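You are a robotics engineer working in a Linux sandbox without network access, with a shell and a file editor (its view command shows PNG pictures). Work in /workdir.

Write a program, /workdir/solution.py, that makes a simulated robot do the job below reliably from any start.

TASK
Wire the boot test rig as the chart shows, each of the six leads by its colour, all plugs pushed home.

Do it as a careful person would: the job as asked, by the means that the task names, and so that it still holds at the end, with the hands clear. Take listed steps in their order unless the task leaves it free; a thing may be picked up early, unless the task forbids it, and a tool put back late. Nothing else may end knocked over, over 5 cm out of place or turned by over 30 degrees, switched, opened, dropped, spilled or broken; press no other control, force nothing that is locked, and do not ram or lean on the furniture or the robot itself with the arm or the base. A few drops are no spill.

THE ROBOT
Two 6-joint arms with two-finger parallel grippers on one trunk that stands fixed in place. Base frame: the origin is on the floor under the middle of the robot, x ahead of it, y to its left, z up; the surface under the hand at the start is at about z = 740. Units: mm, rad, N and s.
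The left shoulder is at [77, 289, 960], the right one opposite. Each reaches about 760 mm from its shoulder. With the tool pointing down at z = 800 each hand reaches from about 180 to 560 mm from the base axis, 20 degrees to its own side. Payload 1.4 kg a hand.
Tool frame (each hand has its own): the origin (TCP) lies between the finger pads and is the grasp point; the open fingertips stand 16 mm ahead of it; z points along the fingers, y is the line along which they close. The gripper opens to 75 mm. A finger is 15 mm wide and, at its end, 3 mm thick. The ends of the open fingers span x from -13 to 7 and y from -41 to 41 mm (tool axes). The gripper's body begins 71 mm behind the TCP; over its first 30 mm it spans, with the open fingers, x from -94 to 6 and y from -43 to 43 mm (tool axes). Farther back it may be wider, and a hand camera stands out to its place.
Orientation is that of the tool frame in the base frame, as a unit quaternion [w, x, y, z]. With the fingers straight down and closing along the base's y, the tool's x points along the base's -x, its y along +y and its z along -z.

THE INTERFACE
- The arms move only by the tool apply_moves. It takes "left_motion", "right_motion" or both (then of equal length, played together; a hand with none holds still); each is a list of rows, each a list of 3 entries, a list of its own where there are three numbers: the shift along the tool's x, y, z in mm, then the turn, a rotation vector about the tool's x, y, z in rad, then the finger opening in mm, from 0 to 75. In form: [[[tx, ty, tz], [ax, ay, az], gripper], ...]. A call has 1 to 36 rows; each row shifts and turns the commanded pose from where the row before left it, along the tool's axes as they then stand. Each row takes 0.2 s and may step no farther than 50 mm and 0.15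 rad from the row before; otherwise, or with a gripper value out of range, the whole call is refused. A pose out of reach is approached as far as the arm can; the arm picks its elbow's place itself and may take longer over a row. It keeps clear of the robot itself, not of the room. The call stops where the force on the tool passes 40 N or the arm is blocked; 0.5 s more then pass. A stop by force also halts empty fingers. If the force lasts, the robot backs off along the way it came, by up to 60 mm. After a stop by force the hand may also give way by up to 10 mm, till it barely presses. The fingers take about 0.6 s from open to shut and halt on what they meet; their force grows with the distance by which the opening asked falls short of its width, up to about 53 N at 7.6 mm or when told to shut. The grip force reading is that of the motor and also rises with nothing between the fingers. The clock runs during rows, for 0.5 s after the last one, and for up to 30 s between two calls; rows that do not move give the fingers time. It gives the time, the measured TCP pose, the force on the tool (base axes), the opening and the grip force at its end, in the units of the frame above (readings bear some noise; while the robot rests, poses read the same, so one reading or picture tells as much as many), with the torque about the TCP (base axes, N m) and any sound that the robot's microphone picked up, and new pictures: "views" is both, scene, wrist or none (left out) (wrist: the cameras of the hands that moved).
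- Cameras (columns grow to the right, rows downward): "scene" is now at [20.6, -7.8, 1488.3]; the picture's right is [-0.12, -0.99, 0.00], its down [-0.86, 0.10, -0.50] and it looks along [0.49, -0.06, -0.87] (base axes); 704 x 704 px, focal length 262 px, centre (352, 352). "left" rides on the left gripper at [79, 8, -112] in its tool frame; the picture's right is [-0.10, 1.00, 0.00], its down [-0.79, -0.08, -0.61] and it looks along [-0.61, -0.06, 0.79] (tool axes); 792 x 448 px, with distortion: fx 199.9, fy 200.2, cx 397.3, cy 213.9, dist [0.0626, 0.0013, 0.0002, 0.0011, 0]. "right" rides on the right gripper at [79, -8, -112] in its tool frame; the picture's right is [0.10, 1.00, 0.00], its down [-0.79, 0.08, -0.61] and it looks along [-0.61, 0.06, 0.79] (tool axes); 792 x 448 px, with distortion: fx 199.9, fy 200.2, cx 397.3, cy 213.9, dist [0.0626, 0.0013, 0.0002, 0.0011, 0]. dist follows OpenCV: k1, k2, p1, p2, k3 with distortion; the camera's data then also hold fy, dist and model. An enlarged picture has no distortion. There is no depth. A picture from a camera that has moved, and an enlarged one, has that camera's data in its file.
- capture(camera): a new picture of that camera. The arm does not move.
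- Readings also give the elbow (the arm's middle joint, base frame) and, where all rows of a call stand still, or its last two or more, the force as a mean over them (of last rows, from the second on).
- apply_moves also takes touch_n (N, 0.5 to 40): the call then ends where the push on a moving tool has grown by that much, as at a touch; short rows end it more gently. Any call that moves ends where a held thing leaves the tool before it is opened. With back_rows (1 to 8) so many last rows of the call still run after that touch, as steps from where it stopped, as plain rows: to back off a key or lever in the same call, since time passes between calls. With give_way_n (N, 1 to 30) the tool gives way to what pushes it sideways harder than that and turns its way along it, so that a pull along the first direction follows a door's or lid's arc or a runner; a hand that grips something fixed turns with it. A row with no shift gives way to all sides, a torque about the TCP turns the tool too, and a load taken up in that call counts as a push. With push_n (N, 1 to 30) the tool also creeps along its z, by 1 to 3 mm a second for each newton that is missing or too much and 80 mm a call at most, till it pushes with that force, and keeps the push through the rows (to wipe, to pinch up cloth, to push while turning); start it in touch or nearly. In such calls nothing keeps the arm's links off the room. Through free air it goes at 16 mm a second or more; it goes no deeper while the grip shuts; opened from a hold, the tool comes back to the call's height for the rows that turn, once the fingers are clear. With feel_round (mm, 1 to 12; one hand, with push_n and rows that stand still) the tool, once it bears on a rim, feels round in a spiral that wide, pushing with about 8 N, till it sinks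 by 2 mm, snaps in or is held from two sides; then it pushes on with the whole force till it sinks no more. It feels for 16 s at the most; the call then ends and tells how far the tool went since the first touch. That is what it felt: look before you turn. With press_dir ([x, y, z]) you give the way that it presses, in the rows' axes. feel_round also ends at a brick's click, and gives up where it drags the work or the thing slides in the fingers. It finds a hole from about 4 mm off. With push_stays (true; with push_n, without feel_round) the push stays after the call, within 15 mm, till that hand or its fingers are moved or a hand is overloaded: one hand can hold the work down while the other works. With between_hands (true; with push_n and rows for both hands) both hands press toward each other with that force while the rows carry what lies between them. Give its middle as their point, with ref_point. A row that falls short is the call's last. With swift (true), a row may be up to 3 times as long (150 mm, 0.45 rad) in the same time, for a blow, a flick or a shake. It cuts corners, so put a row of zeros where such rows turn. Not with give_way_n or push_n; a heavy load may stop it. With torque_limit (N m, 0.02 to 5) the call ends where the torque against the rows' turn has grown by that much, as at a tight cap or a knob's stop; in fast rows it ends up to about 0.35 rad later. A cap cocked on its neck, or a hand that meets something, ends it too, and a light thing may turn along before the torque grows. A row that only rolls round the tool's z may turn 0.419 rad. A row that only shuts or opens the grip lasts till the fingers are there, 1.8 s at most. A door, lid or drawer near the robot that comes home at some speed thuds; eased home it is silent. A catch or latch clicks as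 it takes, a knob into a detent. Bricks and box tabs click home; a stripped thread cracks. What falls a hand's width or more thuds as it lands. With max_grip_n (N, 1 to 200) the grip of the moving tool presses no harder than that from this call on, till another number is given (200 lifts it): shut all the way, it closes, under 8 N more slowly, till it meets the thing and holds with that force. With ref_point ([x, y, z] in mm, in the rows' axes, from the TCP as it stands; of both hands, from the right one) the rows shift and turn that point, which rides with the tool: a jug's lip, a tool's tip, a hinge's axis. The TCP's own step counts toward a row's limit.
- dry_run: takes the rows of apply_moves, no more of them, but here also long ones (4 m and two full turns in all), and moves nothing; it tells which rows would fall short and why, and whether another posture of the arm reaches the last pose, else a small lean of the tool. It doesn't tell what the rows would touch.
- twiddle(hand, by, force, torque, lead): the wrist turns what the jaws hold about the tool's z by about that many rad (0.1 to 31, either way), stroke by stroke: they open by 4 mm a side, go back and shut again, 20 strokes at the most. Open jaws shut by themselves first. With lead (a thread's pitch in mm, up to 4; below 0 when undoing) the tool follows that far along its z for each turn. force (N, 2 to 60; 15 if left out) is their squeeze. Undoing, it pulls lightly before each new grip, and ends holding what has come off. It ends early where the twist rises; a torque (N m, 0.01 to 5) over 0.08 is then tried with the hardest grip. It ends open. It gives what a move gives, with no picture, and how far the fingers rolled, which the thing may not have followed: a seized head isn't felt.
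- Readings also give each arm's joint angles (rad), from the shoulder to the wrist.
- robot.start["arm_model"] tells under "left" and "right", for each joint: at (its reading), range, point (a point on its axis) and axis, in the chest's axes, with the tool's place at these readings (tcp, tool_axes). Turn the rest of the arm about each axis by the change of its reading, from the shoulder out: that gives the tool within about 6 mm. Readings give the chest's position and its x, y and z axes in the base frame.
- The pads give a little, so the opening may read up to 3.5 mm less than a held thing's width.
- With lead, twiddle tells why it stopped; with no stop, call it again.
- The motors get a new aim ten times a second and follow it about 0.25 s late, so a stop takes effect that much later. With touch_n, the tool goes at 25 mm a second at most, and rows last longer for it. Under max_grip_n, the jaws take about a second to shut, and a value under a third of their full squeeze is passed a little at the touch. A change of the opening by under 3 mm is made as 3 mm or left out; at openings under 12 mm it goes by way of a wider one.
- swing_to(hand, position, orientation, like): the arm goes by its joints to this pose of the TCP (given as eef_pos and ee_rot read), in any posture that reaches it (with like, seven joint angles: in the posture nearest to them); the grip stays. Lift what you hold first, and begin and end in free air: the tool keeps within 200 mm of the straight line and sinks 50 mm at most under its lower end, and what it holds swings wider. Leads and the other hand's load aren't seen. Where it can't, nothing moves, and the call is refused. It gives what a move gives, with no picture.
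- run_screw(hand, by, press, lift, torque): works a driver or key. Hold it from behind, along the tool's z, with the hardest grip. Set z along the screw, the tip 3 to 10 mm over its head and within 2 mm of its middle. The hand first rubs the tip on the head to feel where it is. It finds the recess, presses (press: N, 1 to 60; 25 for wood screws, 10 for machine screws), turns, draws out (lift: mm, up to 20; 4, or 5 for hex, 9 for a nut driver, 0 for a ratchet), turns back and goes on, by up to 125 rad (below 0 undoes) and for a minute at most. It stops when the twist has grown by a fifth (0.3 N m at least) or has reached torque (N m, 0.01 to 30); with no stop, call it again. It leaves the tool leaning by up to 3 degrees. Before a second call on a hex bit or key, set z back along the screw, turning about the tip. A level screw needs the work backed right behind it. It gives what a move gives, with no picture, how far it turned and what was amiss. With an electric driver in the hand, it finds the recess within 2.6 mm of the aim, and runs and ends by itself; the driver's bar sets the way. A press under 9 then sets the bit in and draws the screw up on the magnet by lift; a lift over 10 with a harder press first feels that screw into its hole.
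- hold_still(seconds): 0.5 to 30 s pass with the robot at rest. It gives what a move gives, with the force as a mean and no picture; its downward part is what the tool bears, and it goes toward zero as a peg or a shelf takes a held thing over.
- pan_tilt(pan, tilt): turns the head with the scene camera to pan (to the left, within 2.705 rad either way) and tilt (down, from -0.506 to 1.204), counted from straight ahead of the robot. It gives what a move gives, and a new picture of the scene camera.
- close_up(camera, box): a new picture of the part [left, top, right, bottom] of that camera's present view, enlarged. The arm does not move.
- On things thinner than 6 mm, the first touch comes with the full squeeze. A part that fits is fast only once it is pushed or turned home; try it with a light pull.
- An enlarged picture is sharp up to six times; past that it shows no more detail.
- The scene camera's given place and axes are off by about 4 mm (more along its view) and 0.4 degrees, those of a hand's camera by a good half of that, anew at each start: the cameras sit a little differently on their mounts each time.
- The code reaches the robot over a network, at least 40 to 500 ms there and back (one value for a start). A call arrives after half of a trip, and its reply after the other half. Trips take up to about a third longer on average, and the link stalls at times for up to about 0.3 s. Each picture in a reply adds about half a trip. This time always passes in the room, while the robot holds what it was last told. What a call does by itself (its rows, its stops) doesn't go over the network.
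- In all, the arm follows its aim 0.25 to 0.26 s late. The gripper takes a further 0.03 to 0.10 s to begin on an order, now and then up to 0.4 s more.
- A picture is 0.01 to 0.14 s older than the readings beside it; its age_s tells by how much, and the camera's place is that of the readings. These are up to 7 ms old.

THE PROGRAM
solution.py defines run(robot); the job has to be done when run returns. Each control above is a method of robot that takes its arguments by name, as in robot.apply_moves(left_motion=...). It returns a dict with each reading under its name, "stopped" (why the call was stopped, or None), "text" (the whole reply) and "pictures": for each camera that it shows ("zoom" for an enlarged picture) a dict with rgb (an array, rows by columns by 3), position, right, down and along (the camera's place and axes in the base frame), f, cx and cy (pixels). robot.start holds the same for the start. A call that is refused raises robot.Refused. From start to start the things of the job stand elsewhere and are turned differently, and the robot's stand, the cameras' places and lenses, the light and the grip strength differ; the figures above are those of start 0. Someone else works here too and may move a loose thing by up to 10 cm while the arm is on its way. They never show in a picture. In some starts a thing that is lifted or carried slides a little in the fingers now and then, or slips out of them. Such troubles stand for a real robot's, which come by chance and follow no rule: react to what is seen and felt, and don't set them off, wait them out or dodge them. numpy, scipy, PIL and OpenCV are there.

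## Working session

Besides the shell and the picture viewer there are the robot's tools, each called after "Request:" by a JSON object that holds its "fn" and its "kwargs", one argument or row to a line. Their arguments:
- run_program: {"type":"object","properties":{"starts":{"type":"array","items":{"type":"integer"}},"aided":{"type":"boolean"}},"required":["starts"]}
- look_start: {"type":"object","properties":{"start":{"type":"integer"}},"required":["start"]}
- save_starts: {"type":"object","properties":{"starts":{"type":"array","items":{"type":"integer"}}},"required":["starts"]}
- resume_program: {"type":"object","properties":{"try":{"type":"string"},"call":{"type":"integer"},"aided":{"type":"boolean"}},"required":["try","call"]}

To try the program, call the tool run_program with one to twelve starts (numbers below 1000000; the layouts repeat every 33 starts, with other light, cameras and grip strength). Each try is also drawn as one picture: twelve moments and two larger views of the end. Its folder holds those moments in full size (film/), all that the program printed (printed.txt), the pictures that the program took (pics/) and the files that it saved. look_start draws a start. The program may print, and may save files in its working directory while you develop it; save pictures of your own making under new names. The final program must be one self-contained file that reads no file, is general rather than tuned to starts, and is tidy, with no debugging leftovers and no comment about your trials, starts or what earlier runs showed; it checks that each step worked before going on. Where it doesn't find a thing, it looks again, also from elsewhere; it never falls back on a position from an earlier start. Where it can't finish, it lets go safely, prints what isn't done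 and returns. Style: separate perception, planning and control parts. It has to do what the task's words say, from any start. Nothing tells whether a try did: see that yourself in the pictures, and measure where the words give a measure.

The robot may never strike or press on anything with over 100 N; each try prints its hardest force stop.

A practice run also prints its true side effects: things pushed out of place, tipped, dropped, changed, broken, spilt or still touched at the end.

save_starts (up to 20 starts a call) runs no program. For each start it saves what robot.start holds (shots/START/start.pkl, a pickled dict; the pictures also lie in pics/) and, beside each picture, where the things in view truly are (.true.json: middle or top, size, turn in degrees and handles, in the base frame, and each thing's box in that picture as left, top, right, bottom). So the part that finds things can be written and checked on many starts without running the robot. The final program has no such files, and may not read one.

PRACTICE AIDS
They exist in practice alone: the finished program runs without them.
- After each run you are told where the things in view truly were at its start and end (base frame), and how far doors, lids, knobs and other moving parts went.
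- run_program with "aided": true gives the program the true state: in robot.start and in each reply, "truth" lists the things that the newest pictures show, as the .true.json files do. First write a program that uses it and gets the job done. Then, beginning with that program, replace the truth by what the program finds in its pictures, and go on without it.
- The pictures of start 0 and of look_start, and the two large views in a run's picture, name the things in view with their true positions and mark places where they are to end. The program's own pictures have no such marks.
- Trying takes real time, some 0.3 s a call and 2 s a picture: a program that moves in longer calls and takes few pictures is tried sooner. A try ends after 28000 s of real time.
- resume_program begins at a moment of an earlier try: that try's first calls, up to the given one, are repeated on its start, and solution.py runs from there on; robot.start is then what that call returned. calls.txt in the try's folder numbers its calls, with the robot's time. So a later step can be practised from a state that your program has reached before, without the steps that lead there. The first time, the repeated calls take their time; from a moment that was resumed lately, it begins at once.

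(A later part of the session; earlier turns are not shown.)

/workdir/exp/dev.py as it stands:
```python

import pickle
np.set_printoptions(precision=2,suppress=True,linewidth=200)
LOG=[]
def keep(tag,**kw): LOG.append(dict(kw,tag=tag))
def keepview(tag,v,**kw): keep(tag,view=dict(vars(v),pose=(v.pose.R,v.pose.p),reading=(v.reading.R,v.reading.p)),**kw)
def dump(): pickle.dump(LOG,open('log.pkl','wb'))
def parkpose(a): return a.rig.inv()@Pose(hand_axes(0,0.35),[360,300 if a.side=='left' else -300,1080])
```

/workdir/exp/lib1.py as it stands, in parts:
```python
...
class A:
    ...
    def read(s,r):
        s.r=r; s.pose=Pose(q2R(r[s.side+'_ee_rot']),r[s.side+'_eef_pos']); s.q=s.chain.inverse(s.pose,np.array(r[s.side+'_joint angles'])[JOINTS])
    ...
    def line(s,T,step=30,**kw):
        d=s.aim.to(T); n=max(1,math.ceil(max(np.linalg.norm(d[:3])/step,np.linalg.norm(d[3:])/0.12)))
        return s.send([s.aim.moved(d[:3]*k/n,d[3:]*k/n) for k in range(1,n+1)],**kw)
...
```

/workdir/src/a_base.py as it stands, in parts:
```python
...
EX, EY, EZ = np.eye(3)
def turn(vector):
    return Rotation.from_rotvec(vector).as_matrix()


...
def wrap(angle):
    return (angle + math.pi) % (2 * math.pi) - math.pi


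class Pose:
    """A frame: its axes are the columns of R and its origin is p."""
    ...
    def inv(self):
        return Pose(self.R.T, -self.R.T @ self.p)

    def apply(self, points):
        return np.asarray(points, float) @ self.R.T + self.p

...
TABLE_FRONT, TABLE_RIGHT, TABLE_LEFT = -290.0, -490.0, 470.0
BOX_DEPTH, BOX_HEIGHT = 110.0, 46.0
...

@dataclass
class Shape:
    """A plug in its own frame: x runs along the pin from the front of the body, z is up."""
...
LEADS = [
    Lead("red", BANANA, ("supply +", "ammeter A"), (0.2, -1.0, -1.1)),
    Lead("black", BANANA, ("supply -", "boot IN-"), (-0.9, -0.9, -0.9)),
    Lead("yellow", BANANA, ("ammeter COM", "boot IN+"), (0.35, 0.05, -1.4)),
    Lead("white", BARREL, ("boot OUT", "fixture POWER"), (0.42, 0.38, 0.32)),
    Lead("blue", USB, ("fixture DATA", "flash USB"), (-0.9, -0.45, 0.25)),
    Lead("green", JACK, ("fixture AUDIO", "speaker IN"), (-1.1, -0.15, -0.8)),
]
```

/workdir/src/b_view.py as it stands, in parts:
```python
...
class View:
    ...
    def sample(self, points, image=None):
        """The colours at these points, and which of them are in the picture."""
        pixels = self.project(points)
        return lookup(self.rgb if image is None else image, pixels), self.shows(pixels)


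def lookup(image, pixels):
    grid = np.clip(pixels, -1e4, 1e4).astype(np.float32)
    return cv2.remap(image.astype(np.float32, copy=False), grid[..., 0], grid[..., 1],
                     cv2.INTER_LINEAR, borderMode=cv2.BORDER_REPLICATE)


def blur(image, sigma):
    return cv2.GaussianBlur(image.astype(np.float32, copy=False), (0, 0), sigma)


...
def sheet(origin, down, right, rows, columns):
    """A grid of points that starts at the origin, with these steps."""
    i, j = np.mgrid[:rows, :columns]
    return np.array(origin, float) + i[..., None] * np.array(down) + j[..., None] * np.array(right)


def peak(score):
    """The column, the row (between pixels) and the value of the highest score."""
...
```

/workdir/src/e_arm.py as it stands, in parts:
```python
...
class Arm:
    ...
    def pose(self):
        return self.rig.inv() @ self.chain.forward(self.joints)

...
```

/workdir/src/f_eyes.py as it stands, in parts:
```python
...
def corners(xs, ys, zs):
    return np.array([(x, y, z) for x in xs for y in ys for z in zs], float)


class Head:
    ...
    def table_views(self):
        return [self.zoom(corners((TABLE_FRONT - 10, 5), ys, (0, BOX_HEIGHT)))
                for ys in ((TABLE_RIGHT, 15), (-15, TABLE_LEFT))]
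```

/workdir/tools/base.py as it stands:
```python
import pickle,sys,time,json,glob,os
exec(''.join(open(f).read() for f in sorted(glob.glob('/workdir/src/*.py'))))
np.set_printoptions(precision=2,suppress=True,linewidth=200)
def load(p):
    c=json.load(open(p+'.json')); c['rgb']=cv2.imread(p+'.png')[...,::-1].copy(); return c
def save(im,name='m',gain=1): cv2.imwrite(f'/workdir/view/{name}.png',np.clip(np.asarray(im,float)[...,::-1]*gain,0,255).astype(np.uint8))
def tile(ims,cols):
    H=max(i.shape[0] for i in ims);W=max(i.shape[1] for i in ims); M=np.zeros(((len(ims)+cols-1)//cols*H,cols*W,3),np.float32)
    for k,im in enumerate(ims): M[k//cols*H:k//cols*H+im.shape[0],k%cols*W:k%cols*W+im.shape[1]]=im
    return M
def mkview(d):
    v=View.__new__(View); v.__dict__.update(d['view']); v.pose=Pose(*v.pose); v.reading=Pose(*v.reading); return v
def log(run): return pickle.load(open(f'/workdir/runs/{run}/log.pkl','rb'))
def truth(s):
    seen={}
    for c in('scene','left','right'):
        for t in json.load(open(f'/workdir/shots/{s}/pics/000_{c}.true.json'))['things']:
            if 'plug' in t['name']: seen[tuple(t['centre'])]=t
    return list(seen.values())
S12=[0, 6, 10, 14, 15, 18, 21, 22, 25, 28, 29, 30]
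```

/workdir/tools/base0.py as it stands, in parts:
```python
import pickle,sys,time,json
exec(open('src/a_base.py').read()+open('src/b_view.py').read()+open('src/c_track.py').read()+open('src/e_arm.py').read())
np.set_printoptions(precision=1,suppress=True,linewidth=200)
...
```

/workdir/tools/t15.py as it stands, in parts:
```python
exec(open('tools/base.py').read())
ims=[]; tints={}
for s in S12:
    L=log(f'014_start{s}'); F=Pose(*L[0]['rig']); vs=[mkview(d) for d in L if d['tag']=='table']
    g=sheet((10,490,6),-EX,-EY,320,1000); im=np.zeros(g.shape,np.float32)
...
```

View /workdir/view/m.png

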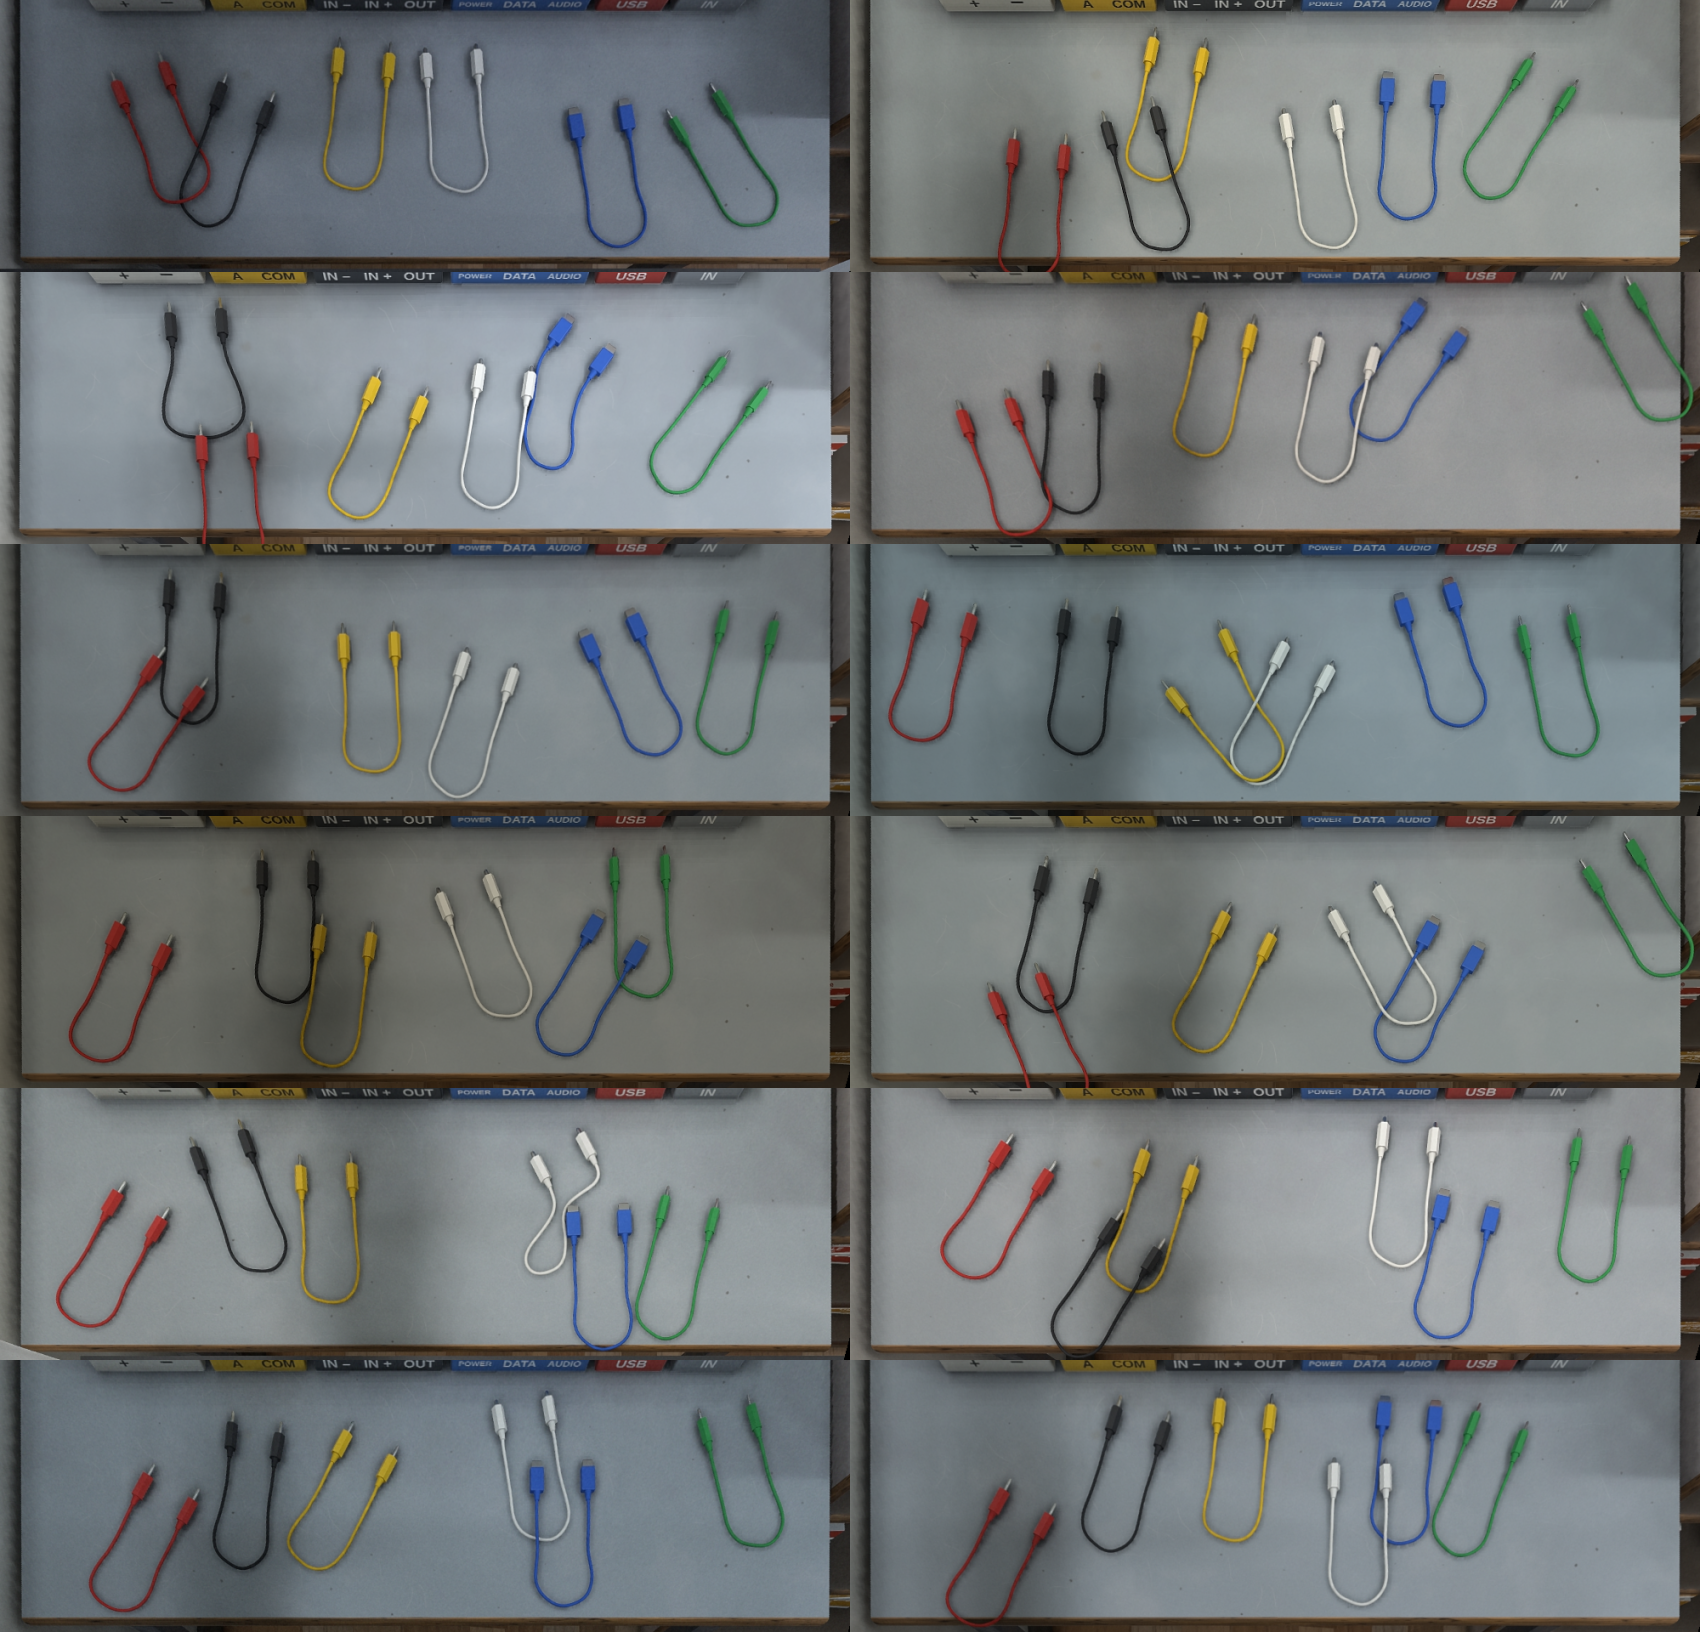

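```bash
cd /workdir; python - <<'E'
s=open('src/a_base.py').read()
s=s.replace("(0.2, -1.0, -1.1)","(0.2, -0.7, -0.75)").replace("(-0.9, -0.9, -0.9)","(-0.75, -0.75, -0.75)").replace("(0.35, 0.05, -1.4)","(0.38, 0.18, -0.9)").replace("(0.42, 0.38, 0.32)","(0.33, 0.29, 0.24)").replace("(-0.9, -0.45, 0.25)","(-0.73, -0.33, 0.15)").replace("(-1.1, -0.15, -0.8)","(-0.75, -0.05, -0.55)")
s=s.replace("@dataclass\nclass Shape","@dataclass(eq=False)\nclass Shape").replace("@dataclass\nclass Lead","@dataclass(eq=False)\nclass Lead")
open('src/a_base.py','w').write(s)
E
cat > src/d1_survey.py <<'E'


@dataclass(eq=False)
class Plug:
    """A plug that lies on the table."""
    lead: Lead
    pose: Pose
    score: float


def colour_shares(tint):
    """For each lead, how much each pixel (log of colour over the table's) is of that lead."""
    light = tint.mean(-1)
    chroma = tint - light[..., None]
    strength = np.linalg.norm(chroma, axis=-1)
    plain = np.clip((0.3 - strength) / 0.12, 0, 1)
    shares = {}
    for lead in LEADS:
        own = np.float32(lead.tint)
        size = np.linalg.norm(own - own.mean())
        if size > 0.3:
            along = chroma @ (own - own.mean()) / size
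            pure = np.clip((along / (strength + 1e-3) - 0.72) / 0.15, 0, 1)
            shares[lead] = pure * np.clip((along / size - 0.2) / 0.5, 0, 1)
        elif own.mean() > 0:
            shares[lead] = plain * np.clip((light - 0.03) / 0.12, 0, 1)
        else:
            shares[lead] = plain * np.clip((-light - 0.27) / 0.25, 0, 1)
    return shares


class Survey:
    """The table in front of the rig as seen from above, a pixel to the mm."""

    LEVEL = 6.0
    CORNER = np.array([20.0, TABLE_LEFT + 20, LEVEL])

    def __init__(self, views):
        grid = sheet(self.CORNER, -EX, -EY, round(40 - TABLE_FRONT), round(TABLE_LEFT - TABLE_RIGHT + 40))
        on_table = ((grid[..., 0] < -5) & (grid[..., 0] > TABLE_FRONT + 2)
                    & (grid[..., 1] > TABLE_RIGHT + 4) & (grid[..., 1] < TABLE_LEFT - 4))
        tint = np.zeros(grid.shape, np.float32)
        for view in views:
            colours, inside = view.sample(grid)
            inside &= on_table
            colours[~inside] = np.median(colours[inside], axis=0)
            table = cv2.medianBlur(colours.astype(np.uint8), 61).astype(np.float32)
            tint[inside] = np.log((blur(colours, 0.6) + 8) / (table + 8))[inside]
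        self.views = views
        self.shares = colour_shares(tint)
        self.plugs = [plug for lead in LEADS for plug in self._find(lead)]

    def pixels(self, points):
        return (self.CORNER - points)[..., 1::-1]

    def share(self, lead, points):
        return lookup(self.shares[lead], self.pixels(points))

    @staticmethod
    def _template(shape):
        """Weights, round the middle of the body, that are above zero where the lead's colour should be."""
        x, y = np.mgrid[40:-41:-1, 40:-41:-1]
        y, half, side = np.abs(y), shape.body / 2, shape.width / 2
        body = (np.abs(x) < half) & (y < side)
        tail = (x <= -half) & (x > -half - shape.boot - 8) & (y < 2.5)
        around = (np.abs(x) < half + 7) & (y < side + 4) & ~body & ((y > 3.5) | (x > 0))
        ahead = (x > half + shape.pin) & (x < half + shape.pin + 10) & (y < 3.5)
        parts = ((body, 0.8), (tail, 0.2), (around, -0.8), (ahead, -0.15))
        return sum(part * weight / part.sum() for part, weight in parts).astype(np.float32)

    def _find(self, lead):
        """The plugs of this lead, by the thick places of its colour."""
        shape, share = lead.shape, np.pad(self.shares[lead], 50)
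        template = self._template(shape)
        angles = np.arange(0, 360, 4.0)
        turned = [cv2.warpAffine(template, cv2.getRotationMatrix2D((40, 40), angle, 1), (81, 81)) for angle in angles]
        thick, plugs = blur(share, 4.0), []
        while thick.max() > 0.42 and len(plugs) < 5:
            row, column = np.unravel_index(np.argmax(thick), thick.shape)
            cv2.circle(thick, (int(column), int(row)), 12, 0, -1)
            window = share[row - 50:row + 51, column - 50:column + 51]
            peaks = [peak(cv2.matchTemplate(window, weights, cv2.TM_CCORR)) for weights in turned]
            best = int(np.argmax([score for _, score in peaks]))
            (across, down), score = peaks[best]
            middle = self.CORNER - (row + down - 60, column + across - 60, self.LEVEL - shape.height / 2)
            axes = turn(EZ * math.radians(angles[best]))
            plugs.append(Plug(lead, Pose(axes, middle + axes @ EX * shape.body / 2), score))
        found = []
        for plug in sorted(plugs, key=lambda plug: -plug.score):
            apart = all(np.linalg.norm(plug.pose.apply(-14 * EX) - other.pose.apply(-14 * EX)) > 11 for other in found)
            if plug.score > 0.45 and apart:
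                found.append(plug)
        return found[:2]
E
cat > tools/t16.py <<'E'
exec(open('tools/base.py').read())
ims=[]; errs=[]
COL=dict(red=(255,0,0),black=(0,0,0),yellow=(255,255,0),white=(255,255,255),blue=(0,0,255),green=(0,200,0))
def drawsurvey(S):
    im=np.full((*S.shares[LEADS[0]].shape,3),128,np.float32)
    for l in LEADS: im+=S.shares[l][...,None]*(np.float32(COL[l.name])-128)
    for p in S.plugs:
        a,b=[tuple(int(round(n)) for n in S.pixels(p.pose.apply([x,0,0]))) for x in(0,p.lead.shape.pin)]
        cv2.line(im,a,b,(255,0,255),2); cv2.putText(im,f'{p.score:.2f}',(a[0]+8,a[1]),0,0.4,(0,255,255),1)
    return im
if __name__=='__main__':
  for s in S12:
    L=log(f'014_start{s}'); F=Pose(*L[0]['rig']); vs=[mkview(d) for d in L if d['tag']=='table']
    t=time.time(); S=Survey(vs); t=time.time()-t
    e=[]
    for p in truth(s):
        P=F.inv().apply(p['centre']); h=math.radians(p['yaw']+90)-F.yaw
        q=min(S.plugs,key=lambda q:np.linalg.norm(q.pose.p-P)); sh=q.lead.shape
        e.append([*(q.pose.apply([(sh.pin-sh.body-sh.boot)/2,0,0])-P)[:2],math.degrees(wrap(q.pose.yaw-h))])
    e=np.array(e); print(s,len(S.plugs),round(t,1),min(p.score for p in S.plugs),e.mean(0),np.abs(e-np.median(e,0)).max(0))
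    ims.append(cv2.resize(drawsurvey(S),None,fx=0.85,fy=0.85,interpolation=cv2.INTER_AREA))
  save(tile(ims[:8],2))
E
python tools/t16.py
```

```text
0 12 1.8 0.6870154142379761 [ 0.17  0.11 -0.03] [1.2  1.66 2.  ]
6 12 1.8 0.7672982215881348 [ 1.3  -5.49 -0.21] [1.07 1.49 2.  ]
10 12 1.7 0.7327942252159119 [ 1.17  3.33 -0.02] [2.52 2.01 3.5 ]
14 12 1.8 0.6864038109779358 [ 6.08 -2.7   0.63] [2.01 2.52 3.  ]
15 12 1.9 0.7064916491508484 [ 6.96  1.71 -0.84] [3.05 3.15 6.  ]
18 12 1.9 0.6986909508705139 [ 6.77  3.84 -0.42] [2.25 2.94 2.  ]
21 12 1.9 0.7484492659568787 [ 8.89 10.87  0.74] [1.84 2.07 2.  ]
22 12 1.9 0.640061616897583 [10.23 -2.97  0.58] [3.95 2.65 2.  ]
25 12 1.9 0.7371021509170532 [-0.37 -1.11 -0.18] [3.02 1.96 4.5 ]
28 12 1.9 0.6164394617080688 [ -2.99   2.99 -16.23] [ 28.8   11.54 168.5 ]
29 12 1.9 0.7211222052574158 [ 6.71 -4.35  0.53] [2.56 1.22 2.  ]
30 12 1.9 0.7005264163017273 [2.18 0.08 0.07] [2.22 0.7  4.  ]
```

View /workdir/view/m.png

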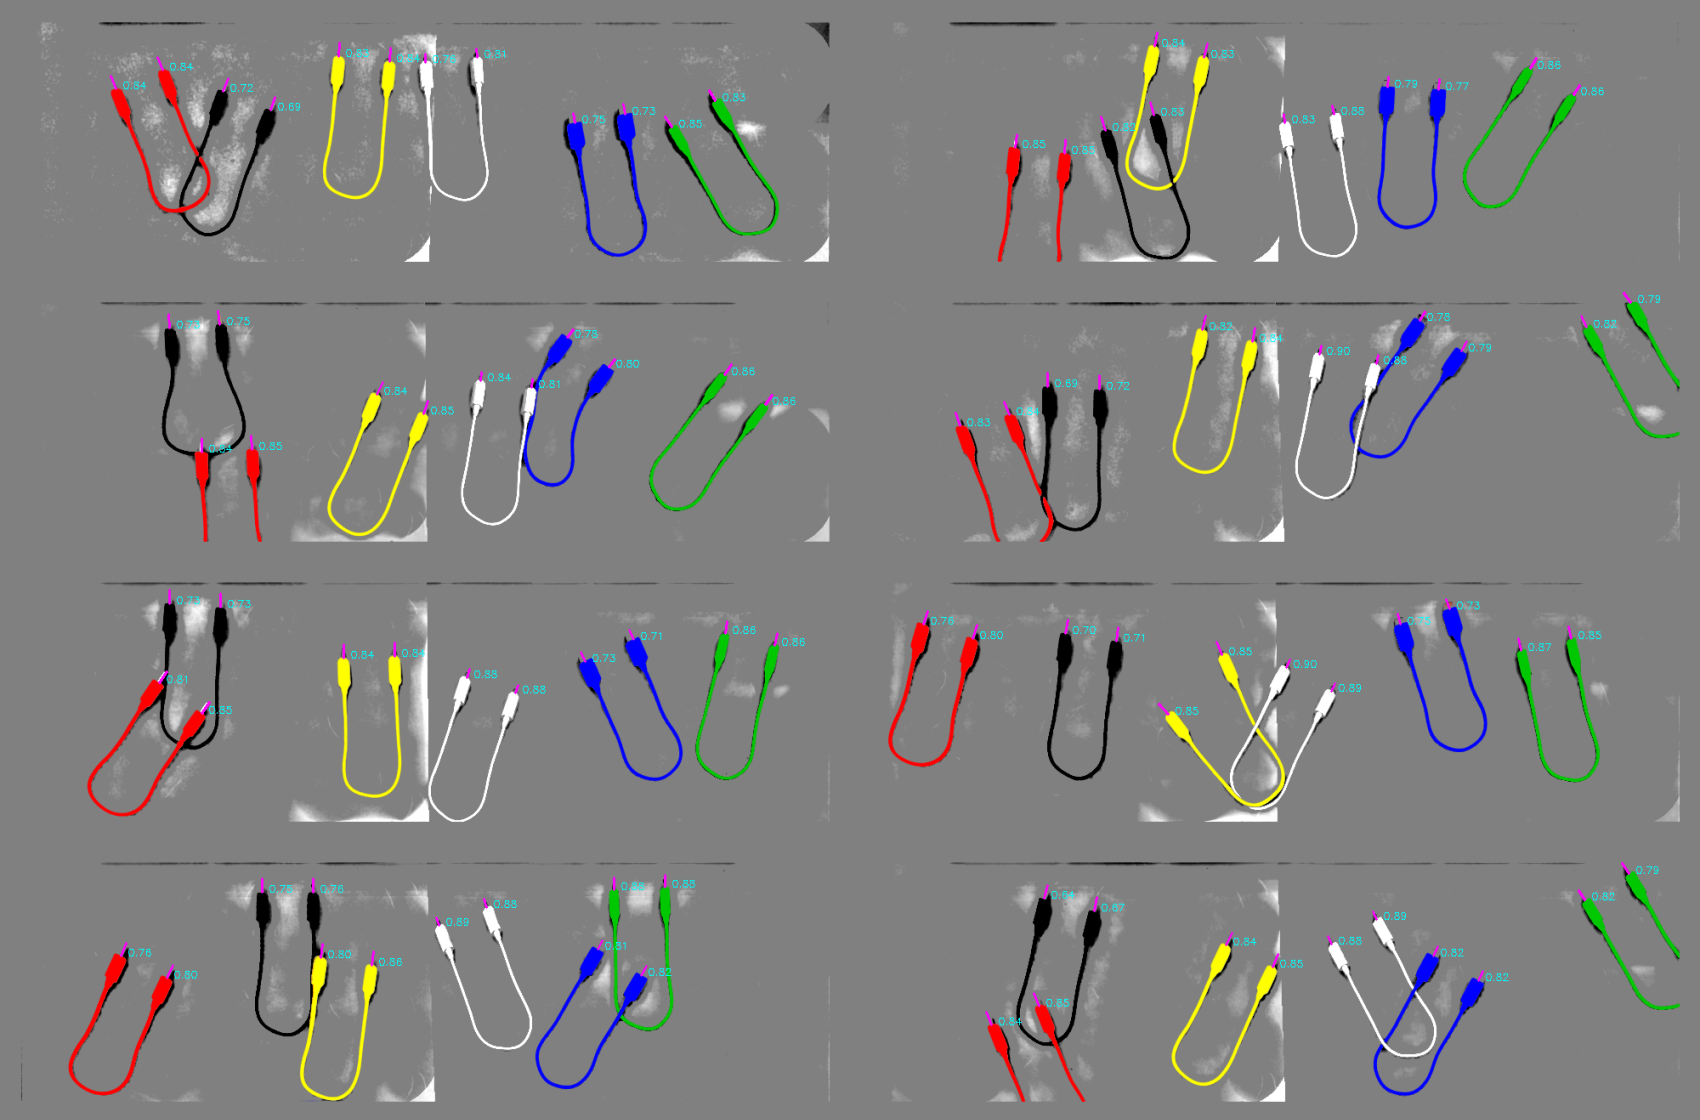

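```bash
cd /workdir; python - <<'E'
s=open('src/d1_survey.py').read()
old=s[s.index('    CORNER = '):s.index('        self.views = views')]
new='''    CORNER = np.array([50.0, TABLE_LEFT + 10, LEVEL])

    def __init__(self, views):
        grid = sheet(self.CORNER, -EX, -EY, round(60 - TABLE_FRONT), round(TABLE_LEFT - TABLE_RIGHT + 20))
        x, y = grid[..., 0], grid[..., 1]
        rgb, known = np.zeros(grid.shape, np.float32), np.zeros(x.shape, bool)
        for view in views:
            colours, inside = view.sample(grid)
            rgb[inside] = colours[inside]
            known |= inside
        known &= (x > TABLE_FRONT + 2) & (y > TABLE_RIGHT + 2) & (y < TABLE_LEFT - 2)
        known &= (x < -7) | (np.abs(y) > 392 + np.maximum(x, 0) * 0.6)
        tint = tint_over_table(np.log(blur(rgb, 0.6) + 8), known)
'''
s=s.replace(old,new)
s=s.replace('''def colour_shares''','''def tint_over_table(log, known):
    """The log colours less those of the bare table nearby."""
    bare = known
    for reach, limit in ((25.0, 0.3), (12.0, 0.15), (8.0, 0.12), (6.0, 0.0)):
        weight = bare + 1e-3 * known + 1e-9
        table = blur(log * weight[..., None], reach) / blur(weight, reach)[..., None]
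        tint = (log - table) * known[..., None]
        bare = known & ~ndimage.binary_dilation(np.abs(tint).max(-1) > limit, iterations=2)
    return tint


def colour_shares''')
s=s.replace("(light - 0.03) / 0.12","(light - 0.05) / 0.12")
open('src/d1_survey.py','w').write(s)
s=open('src/f_eyes.py').read()
s=s.replace("corners((TABLE_FRONT - 10, 5), ys, (0, BOX_HEIGHT))","corners((TABLE_FRONT, 50), ys, (0,))")
open('src/f_eyes.py','w').write(s)
E
sed -i 's/ims\[:8\]/ims[4:]/' tools/t16.py; python tools/t16.py
```

```text
0 12 2.2 0.6833419799804688 [ 0.4   0.12 -0.03] [1.04 1.82 2.  ]
6 12 2.2 0.764036238193512 [ 1.34 -5.52 -0.21] [1.02 1.55 2.  ]
10 12 2.2 0.7168689370155334 [ 1.29  3.35 -0.42] [2.63 2.09 3.  ]
14 12 2.2 0.6942781805992126 [ 6.13 -2.76  0.23] [1.86 3.12 3.  ]
15 12 2.2 0.6986727714538574 [ 6.97  1.81 -0.84] [3.09 2.79 5.  ]
18 12 2.1 0.6925833821296692 [ 6.85  3.81 -0.82] [2.25 2.56 2.  ]
21 12 2.2 0.7310342192649841 [ 8.97 10.82  0.34] [1.82 2.19 1.5 ]
22 12 2.3 0.6409142017364502 [10.32 -2.94  0.58] [3.9  2.79 2.  ]
25 12 2.2 0.7453246116638184 [-0.41 -1.15 -0.18] [2.6  1.89 4.5 ]
28 12 2.3 0.6222004294395447 [ -2.91   2.96 -15.43] [ 28.44  11.5  164.5 ]
29 12 2.2 0.6916258335113525 [ 6.62 -4.45 -0.27] [2.61 1.17 3.  ]
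30 12 2.2 0.7013826370239258 [2.26 0.06 0.07] [2.2  0.71 4.  ]
```

View /workdir/view/m.png

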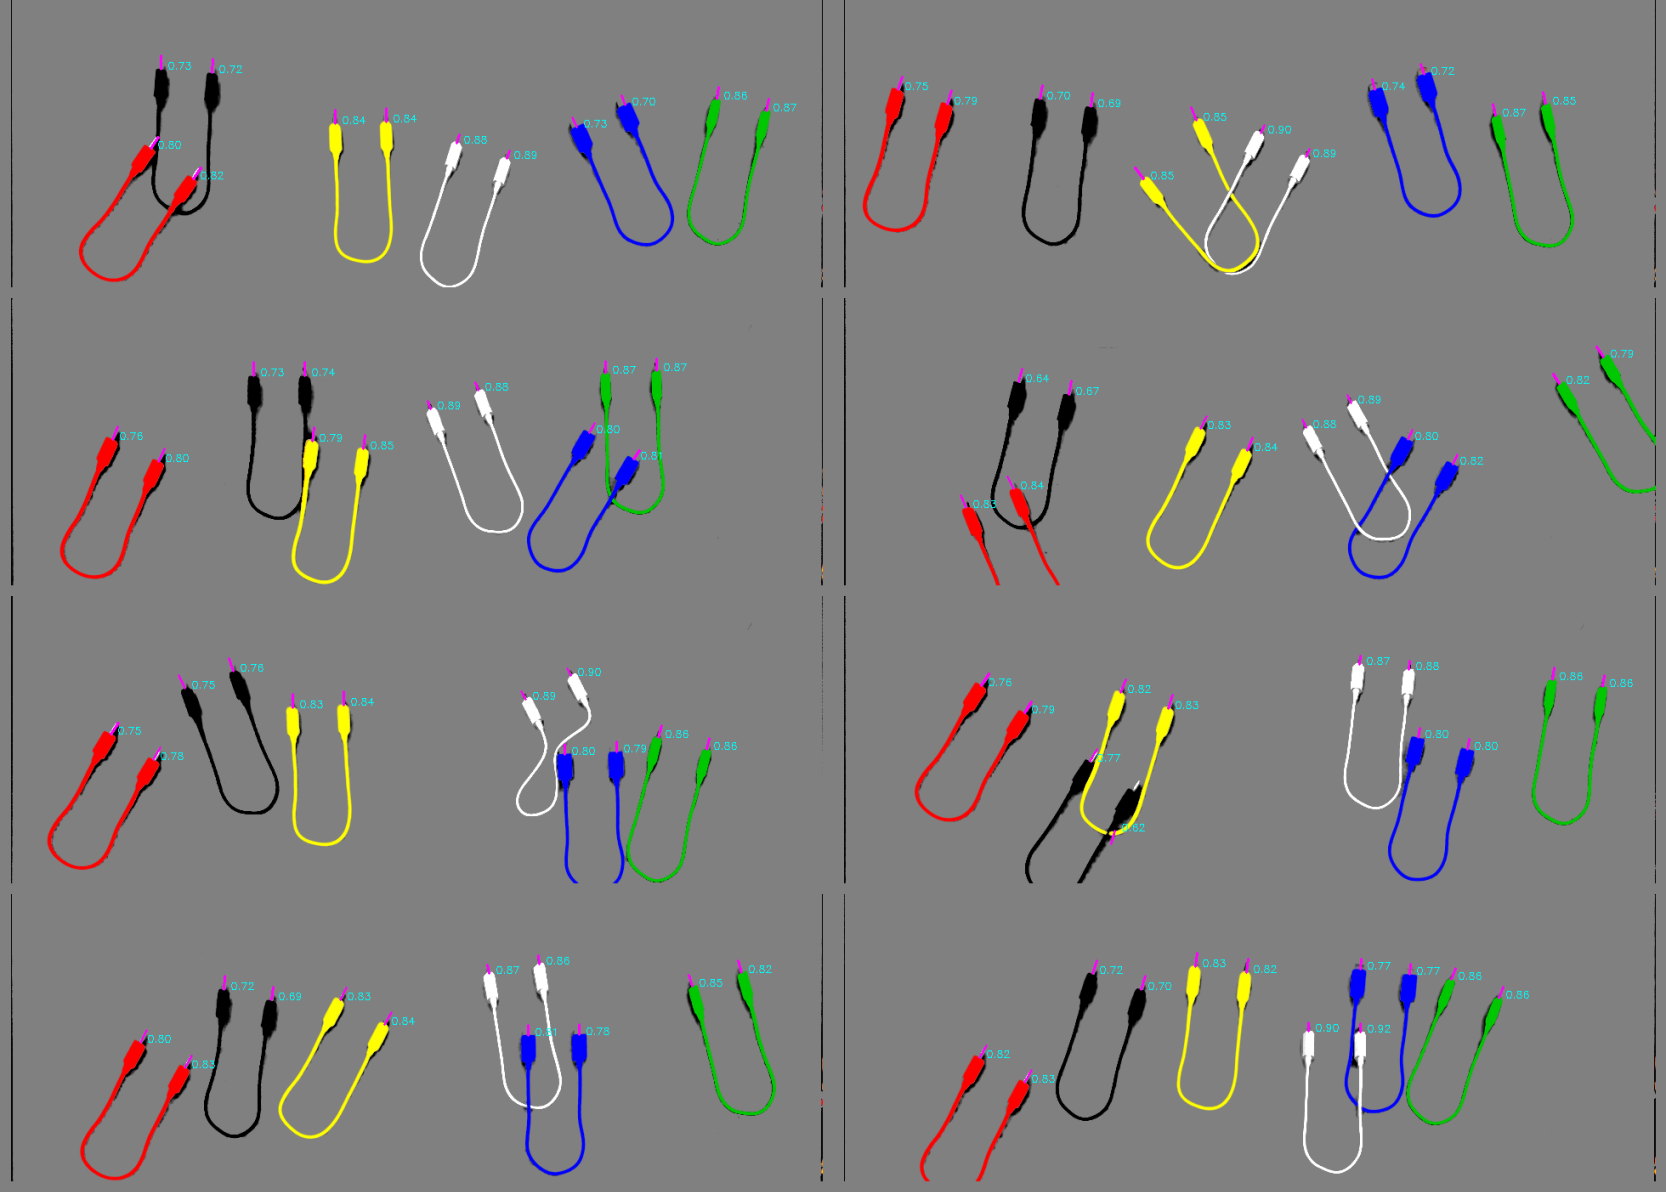

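```bash
cd /workdir && ls && ls src exp tools runs && cat mk.sh && cat src/a_base.py
```

```text
exp
mk.sh
old
pics
runs
shots
solution.py
src
start0
tools
view
exp:
dev.py
e1.py
e10.py
e2.py
e3.py
e4.py
e5.py
e6.py
e7.py
e8.py
e9.py
lib0.py
lib1.py
lib2.py

runs:
002_start1
004_start0
005_start0
006_start13
006_start19
006_start25
006_start4
006_start40
007_start0
008_start0
009_start0
010_start0
011_start0
012_start0
013_start0
014_start0
014_start10
014_start14
014_start15
014_start18
014_start21
014_start22
014_start25
014_start28
014_start29
014_start30
014_start6

src:
a_base.py
b_view.py
c_track.py
d1_survey.py
e_arm.py
f_eyes.py

tools:
a1.py
a2.py
base.py
base0.py
cat.py
conv.py
mont.py
rect.py
show.py
t1.py
t10.py
t11.py
t12.py
t13.py
t14.py
t15.py
t16.py
t2.py
t3.py
t4.py
t5.py
t6.py
t7.py
t8.py
t9.py
#!/bin/sh
if [ -z "$1" ]; then cat src/*.py > solution.py; else cat src/*.py exp/dev.py exp/$1.py > solution.py; fi
"""Wire the boot test rig: six leads, twelve plugs.

Parts: geometry, the rig and its plugs, perception, control, planning.
Most places are given in the rig frame: the origin lies on the table under the
middle of the rig's front, x points into the rig, y to the left and z up (mm).
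"""
import math
from dataclasses import dataclass

import cv2
import numpy as np
from scipy import ndimage
from scipy.optimize import least_squares
from scipy.spatial.transform import Rotation

# ---------------------------------------------------------------- geometry

EX, EY, EZ = np.eye(3)


def turn(vector):
    return Rotation.from_rotvec(vector).as_matrix()


def turn_of(matrix):
    return Rotation.from_matrix(matrix).as_rotvec()


def unit(vector):
    return vector / np.linalg.norm(vector, axis=-1, keepdims=True)


def wrap(angle):
    return (angle + math.pi) % (2 * math.pi) - math.pi


class Pose:
    """A frame: its axes are the columns of R and its origin is p."""

    def __init__(self, R=None, p=None):
        self.R = np.eye(3) if R is None else np.array(R, float)
        self.p = np.zeros(3) if p is None else np.array(p, float)

    def __matmul__(self, other):
        return Pose(self.R @ other.R, self.R @ other.p + self.p)

    def inv(self):
        return Pose(self.R.T, -self.R.T @ self.p)

    def apply(self, points):
        return np.asarray(points, float) @ self.R.T + self.p

    def moved(self, shift=(0, 0, 0), rotation=(0, 0, 0)):
        """Shifted, and turned about its own origin, along the outer axes."""
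        return Pose(turn(rotation) @ self.R, self.p + shift)

    def to(self, other):
        """The shift and the turn that `moved` needs to reach the other pose."""
        return np.r_[other.p - self.p, turn_of(other.R @ self.R.T)]

    @property
    def yaw(self):
        return math.atan2(self.R[1, 0], self.R[0, 0])


def nearest_rotation(matrix):
    u, _, v = np.linalg.svd(matrix)
    return u @ v


# ---------------------------------------------------- the rig and its plugs

TABLE_Z = 740.0
TABLE_FRONT, TABLE_RIGHT, TABLE_LEFT = -290.0, -490.0, 470.0
BOX_DEPTH, BOX_HEIGHT = 110.0, 46.0
SOCKET_Z, SOCKET_RADIUS = 34.0, 8.6

# right edge, left edge and rough paint of each box
BOXES = [
    (250, 380, (190, 190, 185)),
    (130, 240, (215, 175, 25)),
    (-30, 120, (55, 57, 63)),
    (-200, -40, (55, 115, 200)),
    (-290, -210, (195, 55, 45)),
    (-380, -300, (135, 140, 148)),
]

SOCKETS = {
    "supply +": 340, "supply -": 290, "ammeter A": 209, "ammeter COM": 161,
    "boot IN-": 93, "boot IN+": 45, "boot OUT": -3, "fixture POWER": -68,
    "fixture DATA": -120, "fixture AUDIO": -172, "flash USB": -250, "speaker IN": -340,
}


def socket_place(name):
    return np.array([0.0, SOCKETS[name], SOCKET_Z])



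@dataclass(eq=False)
class Shape:
    """A plug in its own frame: x runs along the pin from the front of the body, z is up."""
    outline: np.ndarray
    body: float
    pin: float
    boot: float = 10.0

    @property
    def width(self):
        return 2 * self.outline[:, 0].max()

    @property
    def height(self):
        return 2 * self.outline[:, 1].max()


def hexagon(radius):
    angles = np.arange(6) * math.pi / 3
    return radius * np.c_[np.cos(angles), np.sin(angles)]


BANANA = Shape(hexagon(7.0), body=28.0, pin=16.0)
BARREL = Shape(hexagon(7.0), body=28.0, pin=10.0)
JACK = Shape(hexagon(6.0), body=26.0, pin=14.0)
USB = Shape(np.array([(8, 4.5), (-8, 4.5), (-8, -4.5), (8, -4.5)]), body=25.0, pin=12.0)


@dataclass(eq=False)
class Lead:
    """A line of the chart; `tint` is the log of the lead's colour over the table's."""
    name: str
    shape: Shape
    sockets: tuple
    tint: tuple


LEADS = [
    Lead("red", BANANA, ("supply +", "ammeter A"), (0.2, -0.7, -0.75)),
    Lead("black", BANANA, ("supply -", "boot IN-"), (-0.75, -0.75, -0.75)),
    Lead("yellow", BANANA, ("ammeter COM", "boot IN+"), (0.38, 0.18, -0.9)),
    Lead("white", BARREL, ("boot OUT", "fixture POWER"), (0.33, 0.29, 0.24)),
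    Lead("blue", USB, ("fixture DATA", "flash USB"), (-0.73, -0.33, 0.15)),
    Lead("green", JACK, ("fixture AUDIO", "speaker IN"), (-0.75, -0.05, -0.55)),
]
```

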